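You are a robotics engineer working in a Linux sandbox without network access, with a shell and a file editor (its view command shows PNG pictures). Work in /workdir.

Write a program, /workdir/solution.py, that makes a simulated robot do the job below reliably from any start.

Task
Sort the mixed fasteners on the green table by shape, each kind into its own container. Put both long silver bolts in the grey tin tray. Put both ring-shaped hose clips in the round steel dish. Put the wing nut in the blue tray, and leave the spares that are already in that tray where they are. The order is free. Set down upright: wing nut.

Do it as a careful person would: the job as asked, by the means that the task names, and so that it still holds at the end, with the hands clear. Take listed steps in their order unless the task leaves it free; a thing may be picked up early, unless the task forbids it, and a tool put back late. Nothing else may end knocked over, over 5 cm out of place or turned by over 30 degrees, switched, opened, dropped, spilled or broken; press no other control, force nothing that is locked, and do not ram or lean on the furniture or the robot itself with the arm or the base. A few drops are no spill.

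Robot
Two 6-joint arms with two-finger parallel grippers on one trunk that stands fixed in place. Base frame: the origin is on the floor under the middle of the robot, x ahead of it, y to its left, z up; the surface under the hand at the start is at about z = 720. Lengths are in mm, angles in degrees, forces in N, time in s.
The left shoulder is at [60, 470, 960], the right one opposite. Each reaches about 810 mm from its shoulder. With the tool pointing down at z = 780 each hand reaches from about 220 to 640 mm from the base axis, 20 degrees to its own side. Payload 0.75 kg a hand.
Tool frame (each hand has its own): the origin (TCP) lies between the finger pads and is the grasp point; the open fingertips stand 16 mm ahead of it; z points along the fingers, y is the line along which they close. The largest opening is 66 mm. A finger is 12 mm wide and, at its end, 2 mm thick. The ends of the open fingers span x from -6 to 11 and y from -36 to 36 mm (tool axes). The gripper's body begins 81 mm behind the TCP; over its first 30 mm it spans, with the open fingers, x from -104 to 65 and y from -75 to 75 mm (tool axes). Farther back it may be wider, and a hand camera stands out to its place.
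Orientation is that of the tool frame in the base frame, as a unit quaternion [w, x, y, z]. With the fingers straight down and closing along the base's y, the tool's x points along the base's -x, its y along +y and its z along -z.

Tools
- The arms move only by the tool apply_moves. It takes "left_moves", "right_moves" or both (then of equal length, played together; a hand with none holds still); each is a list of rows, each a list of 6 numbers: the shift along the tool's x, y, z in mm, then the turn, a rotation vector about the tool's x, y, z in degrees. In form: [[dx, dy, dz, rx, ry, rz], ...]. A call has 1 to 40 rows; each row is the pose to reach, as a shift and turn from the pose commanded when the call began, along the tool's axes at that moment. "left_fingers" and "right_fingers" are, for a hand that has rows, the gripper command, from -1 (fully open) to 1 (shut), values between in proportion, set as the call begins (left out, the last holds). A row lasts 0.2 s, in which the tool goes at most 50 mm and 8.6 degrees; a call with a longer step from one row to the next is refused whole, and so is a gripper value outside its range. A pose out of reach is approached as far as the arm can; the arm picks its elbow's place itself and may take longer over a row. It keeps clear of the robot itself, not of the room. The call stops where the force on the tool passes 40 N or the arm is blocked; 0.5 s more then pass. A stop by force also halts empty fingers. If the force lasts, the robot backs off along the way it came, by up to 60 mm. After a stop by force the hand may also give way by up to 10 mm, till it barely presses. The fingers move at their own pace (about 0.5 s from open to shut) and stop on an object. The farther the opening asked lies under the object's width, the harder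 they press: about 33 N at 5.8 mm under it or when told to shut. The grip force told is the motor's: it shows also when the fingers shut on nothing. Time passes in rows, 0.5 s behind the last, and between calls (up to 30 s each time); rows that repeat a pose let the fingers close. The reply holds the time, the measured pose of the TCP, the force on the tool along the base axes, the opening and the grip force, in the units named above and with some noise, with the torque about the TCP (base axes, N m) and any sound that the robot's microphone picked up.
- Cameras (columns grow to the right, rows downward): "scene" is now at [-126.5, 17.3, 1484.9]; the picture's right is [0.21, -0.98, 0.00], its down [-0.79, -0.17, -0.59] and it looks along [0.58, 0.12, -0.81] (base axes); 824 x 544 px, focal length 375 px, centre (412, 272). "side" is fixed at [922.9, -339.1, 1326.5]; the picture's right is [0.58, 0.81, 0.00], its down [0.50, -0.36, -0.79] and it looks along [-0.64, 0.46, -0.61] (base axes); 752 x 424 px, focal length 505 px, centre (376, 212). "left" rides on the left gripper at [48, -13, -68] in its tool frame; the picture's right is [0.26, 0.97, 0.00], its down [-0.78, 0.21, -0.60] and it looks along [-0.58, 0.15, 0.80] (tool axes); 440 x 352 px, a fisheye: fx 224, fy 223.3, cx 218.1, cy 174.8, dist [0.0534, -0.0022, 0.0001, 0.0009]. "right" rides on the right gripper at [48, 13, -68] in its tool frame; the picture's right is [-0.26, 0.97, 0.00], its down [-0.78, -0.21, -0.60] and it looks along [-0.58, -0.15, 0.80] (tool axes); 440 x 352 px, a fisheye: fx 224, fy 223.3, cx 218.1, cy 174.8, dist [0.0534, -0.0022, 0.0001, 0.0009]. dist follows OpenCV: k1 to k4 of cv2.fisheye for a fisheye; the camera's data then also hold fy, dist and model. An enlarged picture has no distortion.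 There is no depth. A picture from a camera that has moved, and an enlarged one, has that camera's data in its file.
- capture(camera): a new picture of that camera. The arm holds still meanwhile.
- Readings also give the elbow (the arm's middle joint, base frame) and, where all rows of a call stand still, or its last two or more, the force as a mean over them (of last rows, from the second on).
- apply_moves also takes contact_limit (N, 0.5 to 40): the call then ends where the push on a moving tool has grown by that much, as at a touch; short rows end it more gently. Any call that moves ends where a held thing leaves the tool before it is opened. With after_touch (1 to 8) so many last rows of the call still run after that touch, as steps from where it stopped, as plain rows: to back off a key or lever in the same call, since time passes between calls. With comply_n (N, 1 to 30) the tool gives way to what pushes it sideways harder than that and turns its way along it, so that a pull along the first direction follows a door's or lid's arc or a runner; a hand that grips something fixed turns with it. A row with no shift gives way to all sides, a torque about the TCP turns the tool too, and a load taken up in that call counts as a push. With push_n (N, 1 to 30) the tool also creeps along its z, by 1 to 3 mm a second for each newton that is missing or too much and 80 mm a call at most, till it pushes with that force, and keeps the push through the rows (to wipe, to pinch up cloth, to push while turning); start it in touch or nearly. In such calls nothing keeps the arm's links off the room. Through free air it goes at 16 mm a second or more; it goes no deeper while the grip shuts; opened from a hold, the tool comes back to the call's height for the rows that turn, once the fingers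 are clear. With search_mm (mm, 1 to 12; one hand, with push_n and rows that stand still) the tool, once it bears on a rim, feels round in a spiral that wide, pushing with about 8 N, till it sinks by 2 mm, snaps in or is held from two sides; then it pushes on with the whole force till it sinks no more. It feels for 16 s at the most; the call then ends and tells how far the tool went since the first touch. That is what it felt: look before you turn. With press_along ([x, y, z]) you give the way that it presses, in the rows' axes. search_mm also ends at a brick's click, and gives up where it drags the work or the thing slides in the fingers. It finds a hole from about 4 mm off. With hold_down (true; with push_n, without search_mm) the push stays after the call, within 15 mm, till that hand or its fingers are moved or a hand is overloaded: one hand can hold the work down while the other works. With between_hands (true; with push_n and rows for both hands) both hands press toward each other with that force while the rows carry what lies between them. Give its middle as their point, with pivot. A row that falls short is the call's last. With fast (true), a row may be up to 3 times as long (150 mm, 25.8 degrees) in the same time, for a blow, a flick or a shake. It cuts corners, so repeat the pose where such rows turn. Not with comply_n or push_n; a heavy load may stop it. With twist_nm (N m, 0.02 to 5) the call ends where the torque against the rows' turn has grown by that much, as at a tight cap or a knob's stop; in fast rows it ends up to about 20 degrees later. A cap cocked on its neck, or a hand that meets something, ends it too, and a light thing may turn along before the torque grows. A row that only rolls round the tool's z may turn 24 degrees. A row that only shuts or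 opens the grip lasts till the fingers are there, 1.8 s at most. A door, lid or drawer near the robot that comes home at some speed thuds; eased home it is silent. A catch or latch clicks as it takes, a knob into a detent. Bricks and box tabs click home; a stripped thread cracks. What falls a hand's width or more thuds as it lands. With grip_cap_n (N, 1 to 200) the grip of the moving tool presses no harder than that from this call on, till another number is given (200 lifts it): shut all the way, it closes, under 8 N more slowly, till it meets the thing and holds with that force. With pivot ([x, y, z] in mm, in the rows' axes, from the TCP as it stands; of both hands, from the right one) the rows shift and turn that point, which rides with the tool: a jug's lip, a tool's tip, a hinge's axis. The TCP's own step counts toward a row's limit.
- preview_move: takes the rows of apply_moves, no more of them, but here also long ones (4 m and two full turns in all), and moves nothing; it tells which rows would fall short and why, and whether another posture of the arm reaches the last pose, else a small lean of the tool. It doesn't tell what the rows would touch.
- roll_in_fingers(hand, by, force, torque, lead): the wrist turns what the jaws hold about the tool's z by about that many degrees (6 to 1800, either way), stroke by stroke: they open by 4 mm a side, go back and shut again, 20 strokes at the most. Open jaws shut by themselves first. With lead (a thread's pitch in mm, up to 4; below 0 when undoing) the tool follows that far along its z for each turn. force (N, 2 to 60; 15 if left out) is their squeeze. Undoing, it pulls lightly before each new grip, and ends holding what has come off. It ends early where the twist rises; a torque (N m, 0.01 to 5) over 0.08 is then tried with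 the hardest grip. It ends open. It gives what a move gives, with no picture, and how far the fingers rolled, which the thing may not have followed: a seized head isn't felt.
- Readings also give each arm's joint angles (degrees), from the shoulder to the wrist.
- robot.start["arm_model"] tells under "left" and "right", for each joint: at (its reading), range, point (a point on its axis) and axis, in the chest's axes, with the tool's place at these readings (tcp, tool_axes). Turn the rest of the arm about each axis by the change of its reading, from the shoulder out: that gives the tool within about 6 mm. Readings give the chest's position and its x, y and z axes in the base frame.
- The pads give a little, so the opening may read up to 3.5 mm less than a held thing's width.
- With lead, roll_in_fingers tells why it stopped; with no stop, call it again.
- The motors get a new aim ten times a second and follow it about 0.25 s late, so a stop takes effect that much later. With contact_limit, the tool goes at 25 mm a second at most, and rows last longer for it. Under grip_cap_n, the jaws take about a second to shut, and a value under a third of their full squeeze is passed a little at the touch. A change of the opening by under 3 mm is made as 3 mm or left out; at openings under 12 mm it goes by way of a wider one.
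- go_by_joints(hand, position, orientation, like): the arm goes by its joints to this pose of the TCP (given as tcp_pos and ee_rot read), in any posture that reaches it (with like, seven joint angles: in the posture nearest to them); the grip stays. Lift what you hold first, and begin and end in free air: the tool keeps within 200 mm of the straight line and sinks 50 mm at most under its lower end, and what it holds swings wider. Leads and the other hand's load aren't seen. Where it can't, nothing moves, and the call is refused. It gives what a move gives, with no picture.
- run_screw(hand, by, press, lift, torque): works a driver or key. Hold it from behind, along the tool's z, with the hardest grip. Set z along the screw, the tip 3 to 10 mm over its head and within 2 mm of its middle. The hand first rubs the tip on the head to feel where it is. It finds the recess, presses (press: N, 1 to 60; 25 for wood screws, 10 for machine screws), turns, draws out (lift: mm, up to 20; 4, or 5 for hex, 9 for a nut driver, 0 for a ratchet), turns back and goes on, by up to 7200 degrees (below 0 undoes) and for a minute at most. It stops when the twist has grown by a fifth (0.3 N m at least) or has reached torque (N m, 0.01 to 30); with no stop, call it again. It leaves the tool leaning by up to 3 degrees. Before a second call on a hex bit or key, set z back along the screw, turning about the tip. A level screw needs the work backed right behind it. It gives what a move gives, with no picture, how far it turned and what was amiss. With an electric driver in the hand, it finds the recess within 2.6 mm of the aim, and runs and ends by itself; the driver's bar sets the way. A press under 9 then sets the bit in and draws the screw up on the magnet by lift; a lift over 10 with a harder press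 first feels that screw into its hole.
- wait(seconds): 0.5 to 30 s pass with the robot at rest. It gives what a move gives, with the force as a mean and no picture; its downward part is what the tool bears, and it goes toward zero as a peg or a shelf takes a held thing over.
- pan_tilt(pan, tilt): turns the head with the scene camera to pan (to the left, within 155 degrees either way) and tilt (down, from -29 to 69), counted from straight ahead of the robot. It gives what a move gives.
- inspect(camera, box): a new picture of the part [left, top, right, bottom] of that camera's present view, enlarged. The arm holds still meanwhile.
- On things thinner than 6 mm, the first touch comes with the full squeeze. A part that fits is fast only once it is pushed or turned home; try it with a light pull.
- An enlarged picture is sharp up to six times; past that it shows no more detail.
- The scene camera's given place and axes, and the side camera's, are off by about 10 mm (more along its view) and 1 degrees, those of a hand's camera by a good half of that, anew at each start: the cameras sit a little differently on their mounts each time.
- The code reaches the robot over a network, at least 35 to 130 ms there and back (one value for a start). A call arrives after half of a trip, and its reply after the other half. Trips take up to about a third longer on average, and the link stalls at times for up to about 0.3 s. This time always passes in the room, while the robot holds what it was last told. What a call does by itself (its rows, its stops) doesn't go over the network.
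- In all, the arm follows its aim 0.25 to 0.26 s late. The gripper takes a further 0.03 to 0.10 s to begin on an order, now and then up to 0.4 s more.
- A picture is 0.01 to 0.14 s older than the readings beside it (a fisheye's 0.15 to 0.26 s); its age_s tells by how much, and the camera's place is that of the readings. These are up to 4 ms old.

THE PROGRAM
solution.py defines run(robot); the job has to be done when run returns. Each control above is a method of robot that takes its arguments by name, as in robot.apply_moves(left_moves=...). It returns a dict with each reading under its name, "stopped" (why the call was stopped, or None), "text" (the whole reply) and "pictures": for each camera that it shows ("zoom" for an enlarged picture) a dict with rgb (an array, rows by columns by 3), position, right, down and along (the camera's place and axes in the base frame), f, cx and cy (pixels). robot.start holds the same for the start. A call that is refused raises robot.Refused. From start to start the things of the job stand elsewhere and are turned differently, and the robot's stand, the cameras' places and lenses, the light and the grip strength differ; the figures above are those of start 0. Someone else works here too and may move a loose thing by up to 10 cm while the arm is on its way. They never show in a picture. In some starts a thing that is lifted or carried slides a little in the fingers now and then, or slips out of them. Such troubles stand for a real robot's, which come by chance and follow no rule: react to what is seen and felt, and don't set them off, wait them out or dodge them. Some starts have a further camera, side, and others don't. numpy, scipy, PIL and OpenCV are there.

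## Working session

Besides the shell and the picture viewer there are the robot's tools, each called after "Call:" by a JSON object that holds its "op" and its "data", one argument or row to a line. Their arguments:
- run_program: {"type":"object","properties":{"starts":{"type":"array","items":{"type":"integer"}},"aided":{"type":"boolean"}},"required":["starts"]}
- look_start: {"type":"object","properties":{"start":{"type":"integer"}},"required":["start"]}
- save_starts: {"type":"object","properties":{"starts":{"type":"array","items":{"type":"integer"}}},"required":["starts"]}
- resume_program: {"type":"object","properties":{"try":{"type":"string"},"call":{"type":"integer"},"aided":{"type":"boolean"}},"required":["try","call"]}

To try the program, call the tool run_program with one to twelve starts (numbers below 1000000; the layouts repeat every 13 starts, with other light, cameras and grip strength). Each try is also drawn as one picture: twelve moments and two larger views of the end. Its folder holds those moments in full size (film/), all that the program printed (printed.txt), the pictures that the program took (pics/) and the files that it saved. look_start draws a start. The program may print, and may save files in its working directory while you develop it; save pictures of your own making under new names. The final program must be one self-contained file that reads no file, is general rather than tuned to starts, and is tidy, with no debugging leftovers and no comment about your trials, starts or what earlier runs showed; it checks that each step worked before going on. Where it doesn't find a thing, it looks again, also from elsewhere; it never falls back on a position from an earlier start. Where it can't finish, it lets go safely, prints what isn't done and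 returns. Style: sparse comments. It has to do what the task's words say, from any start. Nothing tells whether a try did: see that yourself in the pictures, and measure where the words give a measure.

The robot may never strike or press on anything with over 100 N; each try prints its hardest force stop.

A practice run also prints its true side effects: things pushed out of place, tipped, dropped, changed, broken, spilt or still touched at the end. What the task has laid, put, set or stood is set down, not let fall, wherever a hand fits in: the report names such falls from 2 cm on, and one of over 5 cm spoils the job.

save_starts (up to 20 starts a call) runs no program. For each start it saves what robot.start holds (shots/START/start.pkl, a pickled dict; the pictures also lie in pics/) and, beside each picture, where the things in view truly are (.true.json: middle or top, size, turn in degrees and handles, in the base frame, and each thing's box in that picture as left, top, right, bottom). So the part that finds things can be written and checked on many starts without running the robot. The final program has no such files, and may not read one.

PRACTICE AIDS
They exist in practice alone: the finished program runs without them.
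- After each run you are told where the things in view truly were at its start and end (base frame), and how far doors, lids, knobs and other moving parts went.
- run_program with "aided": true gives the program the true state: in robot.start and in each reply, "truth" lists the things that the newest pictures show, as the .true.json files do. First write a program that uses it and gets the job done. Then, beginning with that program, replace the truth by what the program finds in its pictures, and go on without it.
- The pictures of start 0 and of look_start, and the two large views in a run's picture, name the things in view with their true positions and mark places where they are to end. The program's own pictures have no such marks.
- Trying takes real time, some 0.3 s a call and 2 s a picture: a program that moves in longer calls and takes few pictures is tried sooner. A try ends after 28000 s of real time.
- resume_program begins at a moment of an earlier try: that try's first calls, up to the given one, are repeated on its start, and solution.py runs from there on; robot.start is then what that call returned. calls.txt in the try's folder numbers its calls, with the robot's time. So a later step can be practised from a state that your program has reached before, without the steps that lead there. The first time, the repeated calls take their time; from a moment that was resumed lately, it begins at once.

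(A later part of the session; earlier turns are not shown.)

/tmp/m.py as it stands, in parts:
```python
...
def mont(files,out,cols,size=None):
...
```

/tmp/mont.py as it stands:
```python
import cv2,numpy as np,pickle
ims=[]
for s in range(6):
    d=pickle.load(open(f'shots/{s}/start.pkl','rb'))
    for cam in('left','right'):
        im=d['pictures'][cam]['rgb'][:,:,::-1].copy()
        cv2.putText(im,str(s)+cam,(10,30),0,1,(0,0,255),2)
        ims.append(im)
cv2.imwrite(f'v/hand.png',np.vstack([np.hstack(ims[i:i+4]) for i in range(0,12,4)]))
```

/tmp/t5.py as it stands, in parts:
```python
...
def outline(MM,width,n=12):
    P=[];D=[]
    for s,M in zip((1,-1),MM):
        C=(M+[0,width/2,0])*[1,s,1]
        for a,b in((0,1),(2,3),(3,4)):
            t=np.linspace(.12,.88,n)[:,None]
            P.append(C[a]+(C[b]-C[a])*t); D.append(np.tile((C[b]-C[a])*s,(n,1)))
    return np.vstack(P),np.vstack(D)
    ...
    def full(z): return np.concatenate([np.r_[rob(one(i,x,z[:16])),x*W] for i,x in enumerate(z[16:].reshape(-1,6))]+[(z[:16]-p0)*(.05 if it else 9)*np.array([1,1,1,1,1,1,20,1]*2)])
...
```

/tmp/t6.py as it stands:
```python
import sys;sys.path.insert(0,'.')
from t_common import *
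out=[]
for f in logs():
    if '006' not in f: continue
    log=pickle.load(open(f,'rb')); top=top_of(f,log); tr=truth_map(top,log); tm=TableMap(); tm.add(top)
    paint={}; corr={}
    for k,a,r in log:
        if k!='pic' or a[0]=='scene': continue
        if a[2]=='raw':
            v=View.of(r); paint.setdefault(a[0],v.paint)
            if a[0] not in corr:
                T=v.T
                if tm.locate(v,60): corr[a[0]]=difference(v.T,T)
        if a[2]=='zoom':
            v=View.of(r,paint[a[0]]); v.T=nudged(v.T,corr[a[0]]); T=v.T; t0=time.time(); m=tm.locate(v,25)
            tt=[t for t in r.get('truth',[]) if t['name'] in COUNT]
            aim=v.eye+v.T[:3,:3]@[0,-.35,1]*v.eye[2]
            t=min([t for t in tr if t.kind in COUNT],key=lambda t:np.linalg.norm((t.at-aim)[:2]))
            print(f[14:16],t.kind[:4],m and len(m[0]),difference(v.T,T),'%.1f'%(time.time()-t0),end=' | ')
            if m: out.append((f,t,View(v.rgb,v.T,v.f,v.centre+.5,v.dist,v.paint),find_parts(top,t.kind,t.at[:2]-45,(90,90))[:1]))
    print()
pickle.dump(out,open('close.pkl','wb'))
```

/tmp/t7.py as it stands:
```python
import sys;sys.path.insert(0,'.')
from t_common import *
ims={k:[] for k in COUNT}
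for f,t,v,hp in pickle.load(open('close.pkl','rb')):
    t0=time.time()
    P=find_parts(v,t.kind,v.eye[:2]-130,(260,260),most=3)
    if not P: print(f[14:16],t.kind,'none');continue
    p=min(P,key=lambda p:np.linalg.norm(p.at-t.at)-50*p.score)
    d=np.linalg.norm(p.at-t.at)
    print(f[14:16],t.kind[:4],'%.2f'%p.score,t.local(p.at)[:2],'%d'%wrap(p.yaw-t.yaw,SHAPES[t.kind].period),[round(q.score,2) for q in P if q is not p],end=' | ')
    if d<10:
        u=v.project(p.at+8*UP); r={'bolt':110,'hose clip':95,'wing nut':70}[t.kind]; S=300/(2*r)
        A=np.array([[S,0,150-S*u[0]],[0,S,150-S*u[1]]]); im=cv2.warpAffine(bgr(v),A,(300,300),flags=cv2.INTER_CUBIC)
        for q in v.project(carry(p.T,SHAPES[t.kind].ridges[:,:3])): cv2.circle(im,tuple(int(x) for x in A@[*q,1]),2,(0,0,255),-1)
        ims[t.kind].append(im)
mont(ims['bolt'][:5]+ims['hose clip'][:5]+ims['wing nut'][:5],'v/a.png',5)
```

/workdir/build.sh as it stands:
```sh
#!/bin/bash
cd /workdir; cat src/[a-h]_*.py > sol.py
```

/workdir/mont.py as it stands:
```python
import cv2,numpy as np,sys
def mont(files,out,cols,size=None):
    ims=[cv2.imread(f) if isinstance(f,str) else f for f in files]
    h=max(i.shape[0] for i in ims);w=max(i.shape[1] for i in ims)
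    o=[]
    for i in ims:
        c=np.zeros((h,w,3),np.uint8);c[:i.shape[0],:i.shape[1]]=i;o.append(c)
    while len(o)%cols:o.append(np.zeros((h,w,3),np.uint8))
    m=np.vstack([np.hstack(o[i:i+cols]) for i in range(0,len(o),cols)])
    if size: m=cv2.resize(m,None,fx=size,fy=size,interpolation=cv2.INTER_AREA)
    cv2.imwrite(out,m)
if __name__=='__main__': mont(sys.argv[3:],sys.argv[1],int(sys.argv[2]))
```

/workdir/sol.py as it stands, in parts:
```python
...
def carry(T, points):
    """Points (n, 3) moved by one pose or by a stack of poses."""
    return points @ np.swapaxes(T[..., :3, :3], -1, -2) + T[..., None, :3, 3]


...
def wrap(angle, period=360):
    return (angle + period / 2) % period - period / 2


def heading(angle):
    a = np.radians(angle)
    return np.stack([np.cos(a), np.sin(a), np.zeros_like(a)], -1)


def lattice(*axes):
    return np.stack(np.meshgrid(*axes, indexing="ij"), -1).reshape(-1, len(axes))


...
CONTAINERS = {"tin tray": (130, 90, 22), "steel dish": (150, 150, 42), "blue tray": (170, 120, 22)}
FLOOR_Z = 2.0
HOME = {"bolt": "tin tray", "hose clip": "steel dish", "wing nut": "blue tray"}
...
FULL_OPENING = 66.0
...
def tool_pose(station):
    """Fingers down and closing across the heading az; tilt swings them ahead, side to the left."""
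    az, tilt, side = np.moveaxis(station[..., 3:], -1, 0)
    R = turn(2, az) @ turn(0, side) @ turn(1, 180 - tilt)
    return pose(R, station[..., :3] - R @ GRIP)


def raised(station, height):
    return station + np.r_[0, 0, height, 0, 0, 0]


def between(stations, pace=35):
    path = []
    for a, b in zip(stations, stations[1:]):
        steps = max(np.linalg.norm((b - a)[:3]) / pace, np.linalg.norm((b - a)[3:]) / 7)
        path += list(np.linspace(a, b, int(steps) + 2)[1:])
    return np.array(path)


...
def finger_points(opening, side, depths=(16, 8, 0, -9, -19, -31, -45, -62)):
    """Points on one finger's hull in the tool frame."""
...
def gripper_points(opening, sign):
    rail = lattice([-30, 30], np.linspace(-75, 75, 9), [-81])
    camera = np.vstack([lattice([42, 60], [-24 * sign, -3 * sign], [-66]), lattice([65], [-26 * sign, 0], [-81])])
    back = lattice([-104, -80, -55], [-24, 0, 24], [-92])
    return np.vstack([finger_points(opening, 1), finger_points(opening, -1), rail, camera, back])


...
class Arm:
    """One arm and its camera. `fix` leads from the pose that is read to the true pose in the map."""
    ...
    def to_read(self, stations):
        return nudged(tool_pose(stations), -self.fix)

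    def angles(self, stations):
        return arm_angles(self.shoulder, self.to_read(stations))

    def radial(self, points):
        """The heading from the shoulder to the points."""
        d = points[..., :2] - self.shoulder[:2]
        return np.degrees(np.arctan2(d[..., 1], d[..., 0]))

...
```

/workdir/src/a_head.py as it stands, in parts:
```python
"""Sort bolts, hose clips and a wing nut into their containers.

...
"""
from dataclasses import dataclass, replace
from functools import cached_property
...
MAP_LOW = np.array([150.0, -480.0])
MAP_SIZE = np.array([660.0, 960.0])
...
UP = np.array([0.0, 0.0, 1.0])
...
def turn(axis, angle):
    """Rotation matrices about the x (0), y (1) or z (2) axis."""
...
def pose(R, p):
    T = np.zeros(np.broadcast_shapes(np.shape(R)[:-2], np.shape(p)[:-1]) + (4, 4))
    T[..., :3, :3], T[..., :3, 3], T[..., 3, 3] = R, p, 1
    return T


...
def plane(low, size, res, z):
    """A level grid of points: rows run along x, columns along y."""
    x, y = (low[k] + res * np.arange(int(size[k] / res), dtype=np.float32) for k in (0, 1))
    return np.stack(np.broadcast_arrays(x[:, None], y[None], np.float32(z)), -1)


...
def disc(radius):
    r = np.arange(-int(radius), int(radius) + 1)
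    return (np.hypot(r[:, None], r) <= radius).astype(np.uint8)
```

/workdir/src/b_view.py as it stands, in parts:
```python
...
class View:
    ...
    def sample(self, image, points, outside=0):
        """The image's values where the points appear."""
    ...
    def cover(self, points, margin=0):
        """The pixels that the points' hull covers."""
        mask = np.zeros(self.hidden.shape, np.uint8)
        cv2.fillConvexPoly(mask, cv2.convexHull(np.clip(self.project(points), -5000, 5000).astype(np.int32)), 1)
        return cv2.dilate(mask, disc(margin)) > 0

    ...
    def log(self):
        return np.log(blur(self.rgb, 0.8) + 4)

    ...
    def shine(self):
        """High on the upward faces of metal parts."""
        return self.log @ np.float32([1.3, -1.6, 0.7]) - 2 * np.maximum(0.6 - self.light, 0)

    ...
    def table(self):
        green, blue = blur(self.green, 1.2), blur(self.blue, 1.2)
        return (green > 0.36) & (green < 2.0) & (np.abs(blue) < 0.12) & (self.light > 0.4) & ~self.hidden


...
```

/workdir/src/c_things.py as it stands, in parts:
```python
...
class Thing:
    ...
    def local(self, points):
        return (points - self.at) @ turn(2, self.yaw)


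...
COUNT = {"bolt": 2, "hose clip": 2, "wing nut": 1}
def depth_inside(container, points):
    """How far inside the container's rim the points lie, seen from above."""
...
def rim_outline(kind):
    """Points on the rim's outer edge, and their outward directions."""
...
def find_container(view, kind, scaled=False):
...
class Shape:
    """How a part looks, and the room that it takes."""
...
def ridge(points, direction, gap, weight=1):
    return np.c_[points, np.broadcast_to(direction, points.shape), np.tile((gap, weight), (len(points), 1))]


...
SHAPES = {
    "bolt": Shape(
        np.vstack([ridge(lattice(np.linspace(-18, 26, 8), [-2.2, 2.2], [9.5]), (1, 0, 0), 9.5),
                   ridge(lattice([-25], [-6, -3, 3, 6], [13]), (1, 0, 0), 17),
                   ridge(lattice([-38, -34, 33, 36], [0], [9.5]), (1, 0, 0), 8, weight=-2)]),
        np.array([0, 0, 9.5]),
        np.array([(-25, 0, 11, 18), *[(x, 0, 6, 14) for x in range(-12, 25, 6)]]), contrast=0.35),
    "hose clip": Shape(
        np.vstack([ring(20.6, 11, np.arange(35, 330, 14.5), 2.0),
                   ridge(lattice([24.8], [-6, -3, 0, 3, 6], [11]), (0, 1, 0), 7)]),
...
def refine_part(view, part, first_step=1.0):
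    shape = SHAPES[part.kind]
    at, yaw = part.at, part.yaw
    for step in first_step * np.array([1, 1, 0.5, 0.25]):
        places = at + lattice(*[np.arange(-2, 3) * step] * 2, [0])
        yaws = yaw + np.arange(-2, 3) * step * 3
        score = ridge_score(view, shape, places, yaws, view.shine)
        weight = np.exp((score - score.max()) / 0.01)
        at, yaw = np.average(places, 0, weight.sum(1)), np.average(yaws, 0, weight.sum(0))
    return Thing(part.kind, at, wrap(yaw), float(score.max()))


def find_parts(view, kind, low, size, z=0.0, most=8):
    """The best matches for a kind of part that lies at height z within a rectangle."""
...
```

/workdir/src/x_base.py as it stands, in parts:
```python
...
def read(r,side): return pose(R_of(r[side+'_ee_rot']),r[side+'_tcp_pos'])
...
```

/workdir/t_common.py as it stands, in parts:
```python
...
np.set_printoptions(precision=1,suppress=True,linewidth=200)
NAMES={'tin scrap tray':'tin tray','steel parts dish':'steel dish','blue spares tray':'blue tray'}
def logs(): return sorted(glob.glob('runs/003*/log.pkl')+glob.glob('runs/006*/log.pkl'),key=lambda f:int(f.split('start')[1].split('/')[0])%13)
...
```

View /workdir/v/a.png

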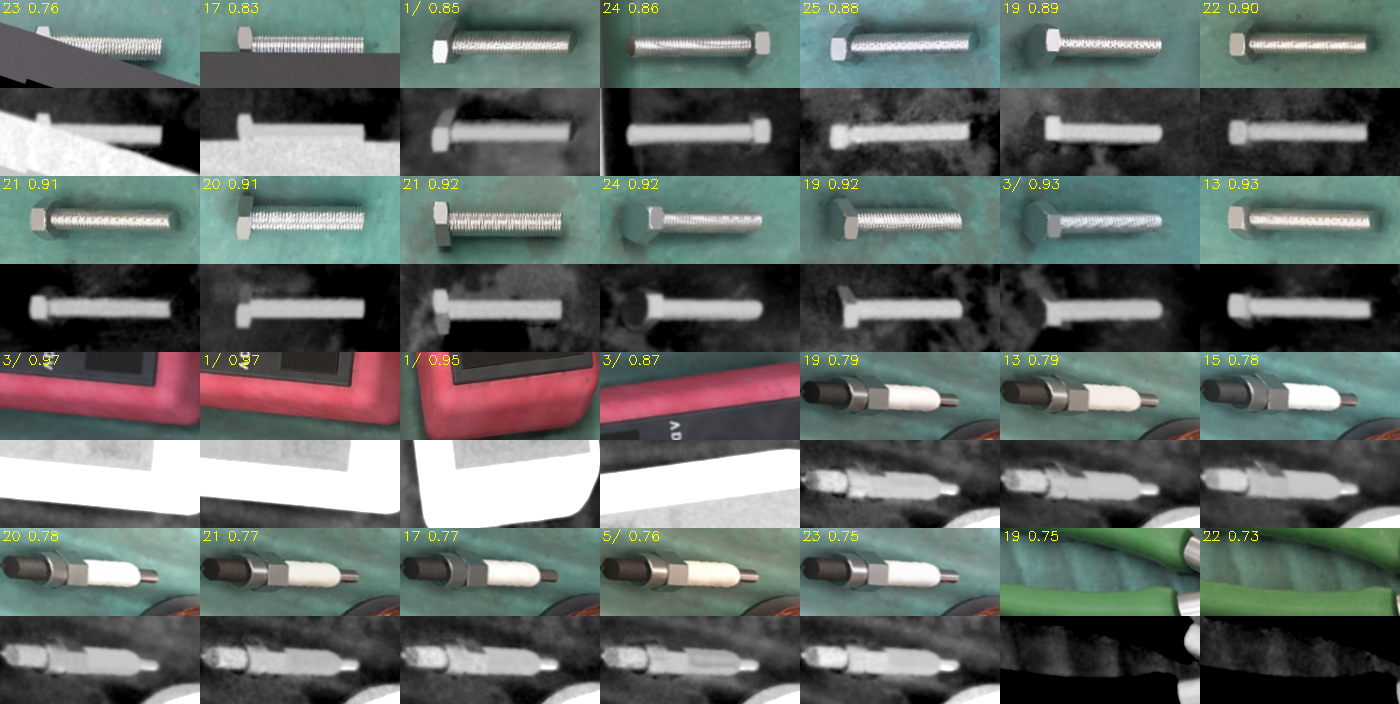

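```bash
cd /workdir && python3 - <<'E'
s=open('src/b_view.py').read()
s=s.replace("return self.log @ np.float32([1.3, -1.6, 0.7]) - 2 * np.maximum(0.6 - self.light, 0)",
"""grey = -np.abs(np.minimum(self.green, 1.4) + 0.3)
        warm = np.clip(self.log[..., 0] - self.log[..., 2], -0.6, 0.4)
        return 0.34 * grey + 0.3 * warm + 0.4 * self.log[..., 1]""")
open('src/b_view.py','w').write(s)
s=open('src/c_things.py').read()
a=s.index('    "bolt": Shape('); b=s.index('    "hose clip": Shape(')
s=s[:a]+'''    "bolt": Shape(
        np.vstack([ridge(lattice(np.linspace(-19, 19, 7), [-2.2, 2.2], [9.5]), (1, 0, 0), 9.5),
                   ridge(lattice([-25.5, 25.5], [-2.2, 0, 2.2], [12]), (1, 0, 0), 15),
                   ridge(lattice([-38, -34, 34, 38], [0], [10.5]), (1, 0, 0), 8, weight=-1.5)]),
        np.array([0, 0, 9.5]),
        np.array([(-24, 0, 10, 18), (24, 0, 10, 18), *[(x, 0, 6, 14) for x in range(-12, 13, 6)]]),
        period=180, contrast=0.35),
'''+s[b:]
s=s.replace('''    return Thing(part.kind, at, wrap(yaw), float(score.max()))
''','''    part = Thing(part.kind, at, wrap(yaw), float(score.max()))
    if part.kind == "bolt":
        part.score -= max(unevenness(view, part) - 0.15, 0) * 2
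    return part


def unevenness(view, bolt):
    """How much the brightness changes along a bolt's shank; a spark plug is black and white."""
    points = carry(bolt.T, lattice(np.arange(-17.5, 18), np.arange(-3, 3.5), [9.5])).reshape(6, -1, 3)
    seen = view.sample(view.hidden, points, 1).max(1) < 0.5
    return float(np.std(np.log(view.sample(view.light, points, 1).mean(1)[seen]))) if seen.any() else 1.0
''')
open('src/c_things.py','w').write(s)
E
cat > /tmp/t2.py <<'E'
import sys;sys.path.insert(0,'.')
from t_common import *
for f,top,tr in pickle.load(open('tops.pkl','rb')):
    t0=time.time()
    print(f[9:16],end=' ')
    for kind in COUNT:
        P=find_parts(top,kind,(190,-380),(400,760))
        print('|',kind[:4],end=' ')
        for p in P[:COUNT[kind]+1]:
            t=min(tr,key=lambda t:np.linalg.norm(t.at-p.at))
            if t.kind==kind and np.linalg.norm(t.at-p.at)<12: print('%.2f[%.1f %.1f %d]'%(p.score,*t.local(p.at)[:2],wrap(p.yaw-t.yaw,SHAPES[kind].period)),end=' ')
            else: print('%.2f(%s %d)'%(p.score,t.kind[:5],np.linalg.norm(t.at-p.at)),end=' ')
    print('t%.1f'%(time.time()-t0))
E
./build.sh; python3 /tmp/t2.py; python3 /tmp/t6.py >/dev/null; python3 /tmp/t7.py
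```

```text
start13 | bolt 0.98[-1.5 1.0 0] 0.98[1.1 -0.4 -2] 0.71(clear 115) | hose 0.97[-0.1 0.7 9] 0.92[-2.1 -0.5 4] 0.37(spare 14) | wing 0.99[1.0 0.0 0] 0.61(spare 24) t0.7
start1/ | bolt 0.97[1.0 0.4 -3] 0.85[-3.4 0.8 -2] 0.54(blue  74) | hose 0.87[-0.7 0.0 -3] 0.78[-0.6 0.4 3] | wing 0.89[0.4 0.3 2] 0.50(bolt 13) t0.6
start15 | bolt 0.97[3.4 1.0 0] 0.82[0.1 -0.8 3] 0.68(clear 114) | hose 0.95[-5.1 -4.5 4] 0.87[-4.8 -2.0 10] 0.29(spark 29) | wing 0.98[2.2 3.2 0] 0.45(tin t 82) t0.7
start3/ | bolt 0.98[0.0 0.9 -2] 0.94[1.3 -0.0 0] 0.56(clear 98) | hose 0.87[-2.1 0.7 -8] 0.84[-1.2 -0.7 5] 0.33(solde 1) | wing 0.78[-0.1 -1.0 0] 0.50(bolt 8) t0.7
start17 | bolt 0.97[-0.0 0.9 4] 0.82[0.5 0.3 4] 0.64(clear 115) | hose 0.89[-0.8 0.4 2] 0.81[-0.6 -0.2 -4] 0.36(coppe 8) | wing 0.75[0.5 -0.0 0] 0.49(coppe 24) t0.7
start5/ | bolt 0.92[1.1 0.4 0] 0.70(black 18) 0.66(spark 3) | hose 0.86[-0.2 0.6 -4] 0.84[-0.4 0.4 -3] 0.47(clear 88) | wing 0.95[-0.3 -0.0 1] 0.63(spare 25) t0.8
start19 | bolt 0.97[1.5 -0.3 -1] 0.95[1.1 -0.0 3] 0.67(clear 109) | hose 0.96[-1.9 -0.5 6] 0.87[-2.0 0.1 -5] 0.36(coppe 1) | wing 1.00[-1.1 -0.6 0] 0.57(coppe 24) t0.7
start20 | bolt 0.98[0.6 0.8 -1] 0.97[0.8 0.8 -2] 0.70(plier 24) | hose 0.84[-1.5 0.4 -7] 0.77[-0.9 -0.1 4] 0.42(insul 7) | wing 0.89[-0.3 -0.1 0] 0.61(blue  54) t0.9
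start21 | bolt 0.98[-2.8 0.5 0] 0.95[-0.9 0.5 5] 0.70(clear 108) | hose 0.78[-1.8 -0.1 0] 0.75[-1.0 0.3 2] 0.37(coppe 9) | wing 0.95[-0.2 0.2 0] 0.51(steel 172) t0.8
start22 | bolt 0.97[-0.9 1.7 4] 0.96[-1.4 0.9 1] 0.67(tin t 223) | hose 0.94[-2.0 0.1 -4] 0.92[-0.6 -0.3 0] 0.26(bolt 145) | wing 0.97[-0.5 -0.8 -1] 0.49(bolt 144) t0.6
start23 | bolt 0.97[1.1 -0.2 -3] 0.70(clear 109) 0.61(spark 1) | hose 0.88[-1.5 0.8 -4] 0.81[-0.5 0.4 5] 0.47(insul 7) | wing 0.98[-1.0 -0.7 0] 0.64(coppe 24) t0.8
start24 | bolt 0.97[0.1 1.3 0] 0.89[1.0 -0.1 3] 0.65(plier 26) | hose 0.90[-2.2 -0.4 -4] 0.89[-2.0 -0.0 -5] | wing 0.95[-0.1 -0.3 0] 0.46(clear 10) t0.6
start25 | bolt 0.98[-0.2 0.8 -3] 0.96[-1.7 0.9 0] 0.69(clear 114) | hose 0.77[-1.7 0.4 -7] 0.70[-0.8 0.1 5] 0.27(tin t 58) | wing 0.85[0.6 0.5 0] 0.54(tin t 70) t0.7
13 bolt 0.96 [0.4 0.7] 0 [0.45] | 13 bolt 0.93 [-2.4  0.6] -1 [0.52] | 13 hose 0.98 [0.2 0.7] 7 [] | 13 hose 0.99 [-1.7  0.4] 9 [] | 13 wing 0.98 [0.  0.1] 0 [0.26] | 15 bolt 0.95 [2.9 1.7] 0 [0.53] | 15 bolt 0.98 [-1.2 -0.2] 3 [0.2] | 15 hose 1.00 [-5.  -4.3] 6 [] | 15 hose 0.91 [-4.  -1.7] 1 [] | 15 wing 0.91 [0.2 2.9] 0 [0.32, 0.31] | 17 hose 0.97 [-1.4 -0.6] 11 [] | 17 hose 0.92 [-0.3  0.2] -3 [0.23] | 17 wing 0.97 [-0.5  0.2] 0 [0.54, 0.46] | 17 bolt 0.91 [ 0.1 -0.7] 0 [0.46, 0.4] | 17 bolt 0.96 [-0.6  0.9] 4 [0.46] | 19 bolt 0.97 [0.3 0.1] 0 [0.49, 0.41] | 19 hose 0.99 [-1.3  0.6] 0 [] | 19 hose 1.00 [-1.1  0.4] 2 [] | 19 bolt 0.96 [ 0.4 -0. ] 1 [0.35] | 19 wing 1.00 [-0.4 -0.7] 0 [0.53, 0.42] | 20 hose 0.75 [-1.1  0. ] 5 [] | 20 hose 0.95 [-1.6  0.6] 5 [0.27, 0.19] | 20 wing 0.98 [-0.3 -0.3] 0 [0.43, 0.37] | 20 bolt 0.97 [0.3 1.7] 0 [0.51] | 20 bolt 0.98 [-2.6  1.7] 4 [0.6] | 21 hose 0.98 [-0.5  0.3] 5 [0.44] | 21 hose 1.00 [-1.7  0.5] -1 [0.3, 0.29] | 21 wing 0.90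 [0.1 0.5] 0 [0.43, 0.39] | 21 bolt 0.98 [0.9 0.6] 4 [0.54] | 21 bolt 0.99 [-2.2  0.7] 3 [0.56, 0.48] | 22 hose 0.89 [-0.9  0.3] 6 [] | 22 hose 0.98 [-1.6  0. ] 5 [] | 22 wing 0.91 [ 0.4 -0.3] 0 [0.36, 0.36] | 22 bolt 0.95 [0.5 1.3] 2 [0.5] | 22 bolt 0.98 [0.  0.8] 4 [0.05] | 23 hose 0.97 [-0.9 -0.6] 0 [] | 23 hose 0.96 [-0.8  0.3] -3 [] | 23 wing 0.94 [-0.2 -0.2] 0 [0.46, 0.33] | 23 bolt 0.93 [-0.5 -0. ] 0 [] | 23 bolt 0.98 [0.8 0.1] -1 [0.52] | 24 bolt 0.98 [-0.3  0.5] 3 [0.47] | 24 hose 0.94 [-1.5 -0.2] 0 [] | 24 hose 0.99 [-1.9 -0.3] 5 [] | 24 wing 0.97 [-0.1  0. ] 0 [0.48, 0.33] | 24 bolt 0.96 [0.7 1.7] 0 [0.51] | 25 hose 0.91 [-0.8 -0.4] 1 [] | 25 hose 0.96 [-0.4 -0. ] 10 [] | 25 wing 0.86 [-0.5  0.6] -1 [0.54, 0.23] | 25 bolt 0.98 [-0.7  0.9] -2 [0.57] | 25 bolt 0.94 [-1.8  1.1] 3 [0.53] | 
```

```bash
cd /workdir && python3 - <<'E'
s=open('src/c_things.py').read()
s=s.replace('''    if part.kind == "bolt":
        part.score -= max(unevenness(view, part) - 0.15, 0) * 2
    return part
''','''    painted = np.median(view.sample(view.green, carry(part.T, shape.ridges[:, :3])))
    part.score -= max(painted - 0.7, 0) + max(0.75 - bare_around(view, part), 0)
    if part.kind == "bolt":
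        part.score -= 2 * max(unevenness(view, part) - 0.15, 0)
    return part


def hull_of(part, margin=0.0):
    """Points round the part's bottom (first half) and top."""
    rim = heading(np.arange(0, 360, 30.0))
    return carry(part.T, np.vstack([(x, y, z * height) + rim * (radius + margin)
                                    for z in (0, 1) for x, y, radius, height in SHAPES[part.kind].discs]))


def bare_around(view, part):
    """The share of the part's surroundings that is bare table."""
    around = hull_of(part, 8)
    hidden = view.sample(view.hidden, around, 1).reshape(2, -1).max(0) > 0.5
    bare = view.sample(view.table, around).reshape(2, -1).max(0)
    return float(bare[~hidden].mean()) if not hidden.all() else 0.0
''')
open('src/c_things.py','w').write(s)
E
./build.sh; python3 /tmp/t2.py | sed 's/\[[^]]*\]/+/g'; python3 /tmp/t7.py | tr '|' '\n' | awk '{print $2,$3}' | sort | awk '{a[$1]=a[$1]" "$2} END{for(k in a)print k,a[k]}'
```

```text
start13 | bolt 0.98+ 0.98+ 0.71(clear 115) | hose 0.97+ 0.92+ 0.37(spare 14) | wing 0.99+ 0.48(hose  23) t0.9
start1/ | bolt 0.97+ 0.85+ 0.51(spark 9) | hose 0.87+ 0.78+ | wing 0.89+ 0.50(bolt 13) t0.7
start15 | bolt 0.97+ 0.82+ 0.68(clear 114) | hose 0.95+ 0.87+ 0.29(spark 29) | wing 0.98+ 0.45(tin t 82) t0.7
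start3/ | bolt 0.98+ 0.94+ 0.50(clear 104) | hose 0.87+ 0.84+ 0.18(solde 1) | wing 0.69+ 0.50(bolt 8) t0.8
start17 | bolt 0.97+ 0.64(clear 115) 0.54+ | hose 0.89+ 0.81+ 0.29(spark 30) | wing 0.75+ 0.44(clear 8) t0.8
start5/ | bolt 0.92+ 0.70(black 18) 0.66(spark 3) | hose 0.86+ 0.84+ 0.23(clear 89) | wing 0.95+ 0.53(black 38) t1.0
start19 | bolt 0.97+ 0.95+ 0.64(clear 109) | hose 0.96+ 0.87+ 0.32(spark 31) | wing 1.00+ 0.50(clear 8) t0.7
start20 | bolt 0.98+ 0.97+ 0.70(plier 24) | hose 0.84+ 0.77+ 0.19(solde 3) | wing 0.89+ 0.55(steel 170) t0.9
start21 | bolt 0.98+ 0.95+ 0.67(clear 108) | hose 0.78+ 0.75+ 0.26(spark 29) | wing 0.95+ 0.51(steel 172) t0.8
start22 | bolt 0.97+ 0.96+ 0.58(tin t 223) | hose 0.94+ 0.92+ 0.09(bolt 145) | wing 0.97+ 0.49(bolt 144) t0.6
start23 | bolt 0.97+ 0.68(clear 109) 0.61(spark 1) | hose 0.88+ 0.73+ 0.25(spark 28) | wing 0.98+ 0.54(spare 19) t0.8
start24 | bolt 0.97+ 0.89+ 0.63(plier 26) | hose 0.90+ 0.89+ | wing 0.95+ 0.46(clear 10) t0.5
start25 | bolt 0.98+ 0.96+ 0.63(clear 114) | hose 0.77+ 0.70+ 0.14(tin t 58) | wing 0.85+ 0.49(clear 9) t0.6
  
hose  0.75 0.89 0.91 0.91 0.92 0.94 0.95 0.96 0.96 0.97 0.97 0.98 0.98 0.98 0.99 0.99 0.99 1.00 1.00 1.00
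wing  0.86 0.90 0.91 0.91 0.94 0.97 0.97 0.98 0.98 1.00
bolt  0.91 0.93 0.93 0.94 0.95 0.95 0.96 0.96 0.96 0.96 0.97 0.97 0.98 0.98 0.98 0.98 0.98 0.98 0.98 0.99
```

```bash
cd /workdir && cat > src/e_plan.py <<'E'

# ---------------------------------------------------------------- planning

CELL, LEVEL = 2.0, 4.0
CLUTTER_HEIGHT, SPARES_HEIGHT = 52, 28
DISH_FLOOR_RADIUS = 62
TRAVEL_Z = 54.0  # what the hand carries passes over every rim
SLAB_X, SLAB_Z = 182.0, (58.0, 114.0)  # the robot's own front, which overhangs the table
SPOT_TILTS = (0, 10, 18, 24, 29, 34, -10, -20)
RELAY_COST = 45.0


def hull_of_container(container):
    rim = carry(container.T, rim_outline(container.kind)[0])
    return np.vstack([rim, rim * (1, 1, 0)])


def carved(view, solid, grid, limit):
    """The greatest height that something can have over each grid point, given its outline."""
    heights, standing = np.zeros(grid.shape[:2], np.float32), True
    solid = cv2.morphologyEx(solid.astype(np.uint8), cv2.MORPH_OPEN, disc(2)).astype(np.float32)
    for z in np.arange(0, limit, LEVEL):
        standing = standing & (view.sample(solid, grid + np.float32(z * UP)) > 0.5)
        heights += LEVEL * standing
    return heights


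class Room:
    """The free room over the table, without the part that is about to be moved."""

    def __init__(self, top, containers, parts):
        grid = plane(MAP_LOW, MAP_SIZE, CELL, 0)
        known = np.zeros_like(top.hidden)
        for part in parts:
            known |= top.cover(hull_of(part, 3))
        solid = ~top.table & ~known
        for container in containers.values():
            solid &= ~top.cover(hull_of_container(container), 5)
        labels = ndimage.label(cv2.morphologyEx(solid.astype(np.uint8), cv2.MORPH_OPEN, disc(3)))[0]
        robot = cv2.dilate(np.isin(labels, labels[0][labels[0] > 0]).astype(np.uint8), disc(4)) > 0
        self.heights = carved(top, solid & ~robot, grid, CLUTTER_HEIGHT)
        self.flat = np.zeros_like(self.heights, bool)
        for container in containers.values():
            depth, rim = depth_inside(container, grid), CONTAINERS[container.kind][2]
            if container.kind == "steel dish":
                inside = np.clip(1 - depth / (75 - DISH_FLOOR_RADIUS), 0, 1) * rim
            else:
                inside = np.where(depth < 3, rim, 0)
            if container.kind == "blue tray":
                red = top.green < -1.6
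                red = (cv2.dilate((red & (top.blue > 0)).astype(np.uint8), disc(3)) > 0) & ~known
                spares = (np.abs(top.blue - 0.34) > 0.15) & ~red & ~known
                inside = np.maximum(inside, carved(top, spares, grid + FLOOR_Z * UP, SPARES_HEIGHT))
                self.flat = (top.sample(red, grid + FLOOR_Z * UP) > 0.5) & (depth > 0)
            self.heights = np.where(depth > -1.5, inside, self.heights).astype(np.float32)
        self.off_flat = cv2.distanceTransform(np.uint8(~self.flat), cv2.DIST_L2, 5) * CELL
        self.grid, self.field = grid, None

    def with_parts(self, parts):
        """A copy that holds these parts as well, ready for clearance()."""
        room = copy(self)
        room.heights = self.heights.copy()
        for part in parts:
            local = part.local(self.grid)
            for x, y, radius, height in SHAPES[part.kind].discs:
                under = np.hypot(local[..., 0] - x, local[..., 1] - y) < radius
                room.heights[under] = np.maximum(room.heights[under], part.at[2] + height)
        tops = np.arange(LEVEL, CLUTTER_HEIGHT + 1, LEVEL)
        aside = [cv2.distanceTransform(np.uint8(room.heights <= top - LEVEL + 0.1), cv2.DIST_L2, 5) * CELL for top in tops]
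        room.field = np.dstack([np.min([np.hypot(np.minimum(d, 99), np.float32(max(z - top, 0)))
                                        for d, top in zip(aside, tops)], 0) for z in np.arange(0, 90, LEVEL)])
        return room

    def cells(self, points):
        index = np.rint((points - np.r_[MAP_LOW, 0]) / (CELL, CELL, LEVEL)).astype(int)
        return tuple(np.moveaxis(np.clip(index, 0, np.subtract(self.field.shape, 1)), -1, 0))

    def clearance(self, points):
        return self.field[self.cells(points)] - CELL / 2


@dataclass
class Grip:
    """A way to hold a part, in the part's frame."""
    az: float
    width: float
    opening: float
    shift: float = 0.0  # along the part's x
    askew: tuple = (0,)  # errors of heading that the closing fingers put right
    sides: tuple = (0,)
    cost: float = 0.0

    def station(self, at, yaw, tilt, side=0.0):
        """The station at which the fingertips hold the part just above its ground."""
        tips = np.vstack([finger_points(self.width, s, [16]) for s in (1, -1)])
        height = 1.2 - carry(tool_pose(np.r_[0, 0, 0, 0, tilt, side]), tips)[:, 2].min()
        az = np.asarray(yaw + self.az, float)
        return np.concatenate([at + heading(yaw) * self.shift + height * UP,
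                               np.stack([az, az * 0 + tilt, az * 0 + side], -1)], -1)


SIDES = (0, 12, -12, 22, -22, 30, -30)
GRIPS = {
    "bolt": [Grip(az, 10, 27, askew=(0, 12, -12), sides=SIDES) for az in (0, 180)],
    "hose clip": [Grip(az + off, 42, 62, cost=abs(off) / 8) for az in (0, 180) for off in (0, 15, -15, 30, -30)]
    + [Grip(az, 49, 66, shift=3.5, cost=8) for az in (90, 270)],
    "wing nut": [Grip(az, 13, 31, askew=(0, 12, -12, 24, -24), sides=SIDES[:5]) for az in (0, 180)],
}


def penalty(margin, scale):
    """Rises as a margin shrinks; endless where there is none."""
    return np.where(margin > 0, 40 * np.exp(-np.maximum(margin, 0) / scale), np.inf)


def posture_cost(arm, stations):
    _, lean, bend, wrist_roll, wrist_bend, tool_roll = np.moveaxis(arm.angles(stations), -1, 0)
    return (penalty(79.5 - lean, 1.5) + penalty(bend - 10, 4) + penalty(wrist_bend - 11, 4)
            + penalty(110 - np.abs(wrist_roll), 15) + penalty(150 - np.abs(tool_roll), 20) + np.abs(tool_roll) / 20)


def slab_cost(arm, stations, opening):
    points = carry(arm.to_read(stations), gripper_points(opening, arm.sign))
    gap = np.maximum(points[..., 0] - SLAB_X, np.maximum(SLAB_Z[0] - points[..., 2], points[..., 2] - SLAB_Z[1]))
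    return penalty(gap.min(-1), 3)


def station_cost(arm, room, stations, opening):
    """What speaks against having the gripper at each of the stations (n, 6) and above them."""
    stations[:, 3] = arm.radial(stations) + wrap(stations[:, 3] - arm.radial(stations))
    cost = posture_cost(arm, stations)
    near = np.isfinite(cost) & (stations[:, 0] < 360)
    cost[near] += np.max([slab_cost(arm, raised(stations[near], z), opening) for z in (0, 20, 40, 60)], 0)
    body = gripper_points(opening, arm.sign)
    spare = np.where(body[:, 2] < -60, 4, 0)
    for chunk in np.array_split(np.flatnonzero(np.isfinite(cost)), len(cost) // 4000 + 1):
        points = carry(tool_pose(stations[chunk]), body)
        cost[chunk] += penalty((room.clearance(points) - spare).min(1) - 1, 3.5)
    return cost + 0.2 * np.abs(stations[:, 4]) + 0.7 * np.abs(stations[:, 5])


def lying_cost(room, kind, places, yaws):
    """What speaks against laying a part at each of the places (n, 3), with the yaws (n)."""
    discs = SHAPES[kind].discs
    centres = carry(pose(turn(2, yaws), places), discs[:, :3] * (1, 1, 0) + 4 * UP)
    cost = penalty((room.clearance(centres) - discs[:, 2]).min(1) - 1, 4)
    if kind == "wing nut":
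        cost += np.minimum(penalty(room.off_flat[room.cells(places)[:2]] - 7.5, 2.5), 90)
    return cost


@dataclass
class Plan:
    cost: float
    arm: Arm
    grip: Grip
    pick: np.ndarray
    put: np.ndarray
    spot: Thing  # where the part will lie


class Planner:
    """Chooses the arm, the grip and the place for one part."""

    def __init__(self, arms, room, part, home, leave_room):
        self.arms, self.room, self.part, self.home, self.leave_room = arms, room, part, home, leave_room

    def picks(self, arm, tilt):
        """The best station for each grip that works, as (cost, grip, station)."""
        part, found = self.part, []
        for grip in GRIPS[part.kind]:
            ways = lattice(grip.askew, grip.sides)
            stations = np.array([grip.station(part.at, part.yaw, tilt, side) + (0, 0, 0, askew, 0, 0)
                                 for askew, side in ways])
            cost = station_cost(arm, self.room, stations, grip.opening) + 0.35 * np.abs(ways[:, 0]) + grip.cost
            found.append((cost.min(), grip, stations[cost.argmin()]))
        return sorted((f for f in found if np.isfinite(f[0])), key=lambda f: f[0])

    def puts(self, arm, grip, tilt, places, opening):
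        """Costs and stations for laying the part at the places, and its yaws, one column a heading."""
        yaws = np.arange(0, 360, 10.0)
        at, yaw = np.repeat(places, len(yaws), 0), np.tile(yaws, len(places))
        stations = grip.station(at, yaw, tilt)
        cost = lying_cost(self.room, self.part.kind, at, yaw)
        free = np.isfinite(cost)
        tried = stations[free]
        cost[free] += station_cost(arm, self.room, tried, opening)
        stations[free] = tried
        return cost.reshape(len(places), -1), stations.reshape(len(places), -1, 6), yaws

    @cached_property
    def home_places(self):
        places = carry(self.home.T, lattice(*[np.arange(-80, 81, 5.0)] * 2, [FLOOR_Z]))
        return places[(depth_inside(self.home, places) > 12) & (self.room.clearance(places) > 8)]

    @cached_property
    def table_places(self):
        places = lattice(np.arange(290, 520, 20.0), np.arange(-200, 260, 20.0), [0])
        return places[self.room.clearance(places) > 40]

    def best(self, arm, pick, tilt, places, extra):
        cost, grip, station = pick
        costs, stations, yaws = self.puts(arm, grip, tilt, places, release_opening(grip))
        costs = costs + extra + np.abs(stations[..., 3] - station[3]) / 40
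        for index in np.argsort(costs, None)[:30]:
            i, j = np.unravel_index(index, costs.shape)
            if np.isfinite(costs[i, j]) and passable(arm, station, stations[i, j]):
                return [Plan(cost + costs[i, j], arm, grip, station, stations[i, j], Thing(self.part.kind, places[i], yaws[j]))]
        return []

    def direct(self, places):
        plans = []
        extra = -0.25 * self.leave_room * np.linalg.norm((places - self.home.at)[:, :2], axis=1)[:, None]
        for tilt in SPOT_TILTS:
            for arm in self.arms:
                for pick in self.picks(arm, tilt)[:2]:
                    if len(places) and not any(plan.cost < pick[0] + extra.min() + 0.2 * abs(tilt) for plan in plans):
                        plans += self.best(arm, pick, tilt, places, extra)
        return plans

    def relayed(self):
        """Plans that lay the part on the table where it can be taken well for its container."""
        grip, places = GRIPS[self.part.kind][0], self.table_places
        if not len(places) or not len(self.home_places):
            return []
        onward = np.full((len(places), 36), np.inf)
        for tilt in SPOT_TILTS[:6]:
            for arm in self.arms:
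                last = self.puts(arm, grip, tilt, self.home_places, release_opening(grip))[0].min()
                if last < onward.min():
                    onward = np.minimum(onward, last + self.puts(arm, grip, tilt, places, grip.opening)[0])
        onward = np.minimum(onward, np.roll(onward, 18, 1)) + RELAY_COST
        onward += np.linalg.norm(places - self.part.at, axis=1)[:, None] / 50
        firsts = [(pick, arm, tilt) for tilt in SPOT_TILTS for arm in self.arms for pick in self.picks(arm, tilt)[:1]]
        firsts.sort(key=lambda first: first[0][0])
        return [plan for pick, arm, tilt in firsts[:5] for plan in self.best(arm, pick, tilt, places, onward)]

    def plans(self):
        plans = self.direct(self.home_places)
        if min((plan.cost for plan in plans), default=np.inf) > RELAY_COST + 20:
            plans += self.relayed()
        if not plans and self.part.kind != "wing nut":
            self.room = self.room
            plans = self.direct(carry(self.home.T, lattice([-20, 0, 20], [-10, 0, 10], [FLOOR_Z + 18])))
        return sorted(plans, key=lambda plan: plan.cost)


def release_opening(grip):
    return min(grip.width + 13, FULL_OPENING)


def passable(arm, pick, put):
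    """Whether the arm gets from home over the pick to over the put and back, clear of its limits."""
    stations = [arm.home, *approach(arm, pick), raised(put, TRAVEL_Z), *approach(arm, put)[::-1], arm.home]
    path = between(stations)
    return bool(np.isfinite(posture_cost(arm, path) + slab_cost(arm, path, FULL_OPENING)).all())


def approach(arm, station):
    """The stations by which an empty hand comes from home to hover over a station."""
    high = raised(station, 130)
    if np.isfinite(posture_cost(arm, between([arm.home, high]))).all():
        return [high, raised(station, TRAVEL_Z)]
    upright = high * (1, 1, 1, 1, 0, 0)
    upright[:2] += (arm.home - high)[:2] * 0.25
    return [upright, high, raised(station, TRAVEL_Z)]
E
sed -i 's/^from dataclasses import/from copy import copy\nfrom dataclasses import/' src/a_head.py
./build.sh; cat > /tmp/t11.py <<'E'
import sys;sys.path.insert(0,'.')
from t_common import *
class R: pass
sel=[int(a) for a in sys.argv[1:]] or range(13)
tops=pickle.load(open('tops.pkl','rb'))
ims=[]
for i in sel:
    f,top,tr=tops[i]; r=R(); r.start=pickle.load(open(f'shots/{i}/start.pkl','rb'))
    arms=[Arm(r,s) for s in('left','right')]
    C={k:find_container(top,k)[0] for k in CONTAINERS}; parts=[t for t in tr if t.kind in COUNT]
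    t0=time.time(); base=Room(top,C,parts); print('layout',i,'room %.1f'%(time.time()-t0))
    im=cv2.applyColorMap(np.uint8(base.with_parts(parts).heights*4.5),cv2.COLORMAP_BONE); im[base.flat]=(0,0,255)
    for n,p in enumerate(list(parts)):
        t0=time.time(); room=base.with_parts([q for q in parts if q is not p])
        left=sum(q.kind==p.kind and q.at[2]==0 for q in parts)>1
        pl=Planner(arms,room,p,C[HOME[p.kind]],left).plans()
        if not pl: print('  ',p.kind,p.at,'NO PLAN'); continue
        b=pl[0]; print('  ',p.kind[:4],b.arm.side[0],'%.0f'%b.cost,b.pick.round().astype(int),b.put.round().astype(int),'RELAY' if b.spot.at[2]==0 else '','%.1fs'%(time.time()-t0))
        parts[n]=b.spot
        for x,y,rad,h in SHAPES[p.kind].discs:
            q=(carry(b.spot.T,np.array([[x,y,0.]]))[0,:2]-MAP_LOW)/CELL; cv2.circle(im,(int(q[1]),int(q[0])),int(rad/CELL),(0,255,0),1)
    ims.append(im[20:,60:460])
mont(ims,'v/a.png',4)
E
python3 /tmp/t11.py
```

```text
layout 0 room 0.1
   bolt l 45 [327  75  10 -71  29 -12] [428 -92  10 -60  29   0]  0.4s
   bolt [466.9  46.3   0. ] NO PLAN
   hose l -2 [302 254   6 -27   0   0] [443 239   8 -30   0   0]  0.5s
   hose l 60 [ 456  111    8 -114  -20    0] [399 270  10 -40 -20   0]  0.5s
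   wing l 24 [ 262   71    8 -145   18    0] [590 127  10 -30  18   0]  0.4s
layout 1 room 0.1
   bolt r -0 [ 358 -249    6   14    0    0] [ 460 -169    8   40    0    0]  0.3s
   bolt r 14 [ 366 -154    6  104    0    0] [ 463 -214    8   40    0    0]  0.3s
   hose l 4 [ 278   -8    6 -121    0    0] [328 210   8 -45   0   0]  0.9s
   hose clip [355.3  37.    0. ] NO PLAN
   wing r 69 [404 -33   8  75  34   0] [582 -22  10  30  34   0]  0.6s
layout 2 room 0.1
   bolt r 14 [258  38   8  57   0  12] [ 352 -116    8   60    0    0]  0.3s
   bolt [474.7  31.3   0. ] NO PLAN
   hose l -2 [339 288   6 -16   0   0] [496 275   8 -20   0   0]  0.5s
   hose l 79 [412 149   8 -15 -20   0] [ 551  274   10 -135  -20    0]  0.8s
   wing l 17 [309  46   7   0  10   0] [559 136   9   0  10   0]  0.4s
layout 3 room 0.2
   bolt r -1 [ 273 -169    6   43    0    0] [ 432 -258    8   50    0    0]  0.3s
   bolt [403.1 -36.7   0. ] NO PLAN
   hose l 5 [ 306  172    6 -130    0    0] [458 167   8 -40   0   0]  0.6s
   hose clip [285.8  18.7   0. ] NO PLAN
   wing r 100 [240 -95  10 174  34  12] [575 -22  10  40  34   0]  0.7s
layout 4 room 0.2
   bolt r 17 [230 -30   8  87   0  22] [ 352 -176    8   40    0    0]  0.4s
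   bolt l 82 [399 -41   8 -51  18   0] [390 -40   8 -60  18   0] RELAY 0.5s
   hose l -1 [303 171   6 -10   0   0] [376 303   8 -30   0   0]  0.7s
   hose l 81 [391  53   8 -52  18   0] [ 334  283   10 -130   18    0]  0.9s
   wing l 45 [451 118   8 -85  34   0] [625  73  10 -40  34   0]  0.4s
layout 5 room 0.2
   bolt [204.4 -20.9   0. ] NO PLAN
   bolt l 74 [424 -46   8 -33  34   0] [430 -80   8 -60  34   0] RELAY 0.6s
   hose l -0 [309  89   6  -4   0   0] [395 233   8 -30   0   0]  0.8s
   hose l 58 [401 117   7 -45 -10   0] [346 257   9   0 -10   0]  0.5s
   wing r 44 [326 -50   8  21  34   0] [534  28  10  50  34   0]  0.5s
layout 6 room 0.2
   bolt r 1 [ 328 -171    6    1    0    0] [436 -95   8  40   0   0]  0.4s
   bolt l 57 [337  36   6 -36   0   0] [290  20   6 -70   0   0] RELAY 0.6s
   hose l 0 [294 256   6   3   0   0] [398 285   8 -30   0   0]  0.6s
   hose clip [413.9  50.4   0. ] NO PLAN
   wing nut [364.2 -18.7   0. ] NO PLAN
layout 7 room 0.2
   bolt r 18 [ 237 -133    8   93    0   22] [ 369 -153    8   80    0    0]  0.4s
   bolt r 16 [275 -52   6  72   0   0] [ 397 -194    8   60    0    0]  0.3s
   hose l 11 [255  56   7 -11 -10   0] [339 362   9 -20 -10   0]  0.8s
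   hose l 44 [375 101   6 -90   0   0] [386 337   8 -30   0   0]  0.6s
   wing l 34 [381 163  10 -56  24 -12] [593  86  10 -40  24   0]  0.4s
layout 8 room 0.1
   bolt r 0 [ 314 -149    6   82    0    0] [ 404 -208    8   50    0    0]  0.4s
   bolt [414.4 -20.1   0. ] NO PLAN
   hose l -3 [334  66   6 -59   0   0] [404 211   8 -40   0   0]  0.6s
   hose clip [413.6  35.9   0. ] NO PLAN
   wing l 41 [240  19   8 -30 -20   0] [ 562   96   10 -170  -20    0]  0.4s
layout 9 room 0.2
   bolt r 17 [337 -33   8   2  18   0] [ 393 -150   10   70   18    0]  0.4s
   bolt [512.5 -61.9   0. ] NO PLAN
   hose l 0 [383 118   6 -91   0   0] [422 290   8 -30   0   0]  0.7s
   hose l 84 [490 114   8  54 -20   0] [456 245  10  85 -20   0]  0.9s
   wing l 49 [276 150   8   0  18   0] [641 202  10 -20  18   0]  0.4s
layout 10 room 0.2
   bolt r 20 [ 230 -100    8   70    0   22] [ 349 -231    8   40    0    0]  0.4s
   bolt r 160 [434 -82   8 103  34   0] [450 -80   8  80  34   0] RELAY 0.4s
   hose l 2 [389 160   6 -45   0   0] [396 280   8 -30   0   0]  0.6s
   hose clip [292.1  29.7   0. ] NO PLAN
   wing l 58 [ 261  117   10 -169   29  -12] [587  59  10 -50  29   0]  0.4s
layout 11 room 0.1
   bolt r 3 [277 -79   6   1   0   0] [ 446 -132    8   40    0    0]  0.3s
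   bolt [459.1  52.3   0. ] NO PLAN
   hose l 2 [ 296   95    6 -117    0    0] [472 301   8 -30   0   0]  0.7s
   hose l 73 [429 108   6 -24   0   0] [417 302   8  30   0   0]  0.8s
   wing l 26 [399 199   9 -29  18  12] [622 172  10 -20  18   0]  0.4s
layout 12 room 0.2
   bolt r 1 [ 327 -108    6   93    0    0] [ 427 -158    8   50    0    0]  0.4s
   bolt r 20 [405 -75   7   8  10   0] [ 436 -202    9   40   10    0]  0.3s
   hose l 3 [ 300  131    6 -122    0    0] [371 308   8 -40   0   0]  0.7s
   hose l 48 [381 126   7   0  10   0] [419 278   9 -30  10   0]  0.5s
   wing l 151 [425 149   8 -78  29   0] [621  91  10 -40  29   0]  0.8s/workdir/sol.py:828: RuntimeWarning: overflow encountered in multiply
  aside = [cv2.distanceTransform(np.uint8(room.heights <= top - LEVEL + 0.1), cv2.DIST_L2, 5) * CELL for top in tops]
```

```bash
cd /workdir && cat > /tmp/t12.py <<'E'
import sys;sys.path.insert(0,'.')
from t_common import *
class R: pass
i=1
f,top,tr=pickle.load(open('tops.pkl','rb'))[i]; r=R(); r.start=pickle.load(open(f'shots/{i}/start.pkl','rb'))
arms=[Arm(r,s) for s in('left','right')]
C={k:find_container(top,k)[0] for k in CONTAINERS}; parts=[t for t in tr if t.kind in COUNT]
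room=Room(top,C,parts).with_parts([])
d=C['steel dish']; print(d)
for z in(2,4,20,44): print(room.clearance(d.at+np.c_[np.arange(0,80,5),np.zeros(16),np.full(16,z)]))
p=[t for t in parts if t.kind=='hose clip'][0]
P=Planner(arms,room,p,d,True); pl=d.at+np.c_[np.arange(0,45,5),np.zeros(9),np.full(9,2)]
c,s,y=P.puts(arms[0],GRIPS['hose clip'][0],0,pl,55); print(c.min(1)); print(lying_cost(room,'hose clip',pl,np.full(9,90.)))
E
python3 /tmp/t12.py 2>&1 | grep -v -i warn
```

```text
Thing(kind='steel dish', at=array([343.2, 194.6,   0. ]), yaw=np.float64(0.10073497038104108), score=np.float64(1.0))
[59.7 56.1 50.9 46.9 41.  37.  31.  27.  21.  17.  11.   7.   1.  -1.  -1.  -1. ]
[59.7 56.1 50.9 46.9 41.  37.  31.  27.  21.  17.  11.   7.   1.  -1.  -1.  -1. ]
[61.7 58.3 53.1 49.5 43.7 39.8 33.9 30.  24.3 20.5 15.1 11.6  6.2  3.  -1.  -1. ]
[68.7 65.  60.1 56.3 50.4 46.5 40.8 36.9 31.3 27.6 22.3 18.7 13.   9.   3.  -1. ]
[ 0.4  0.6  1.2  2.7  7.3 17.  31.3 48.8  inf]
[ 0.   0.1  0.1  0.2  0.6  1.4  4.6 12.1  inf]
```

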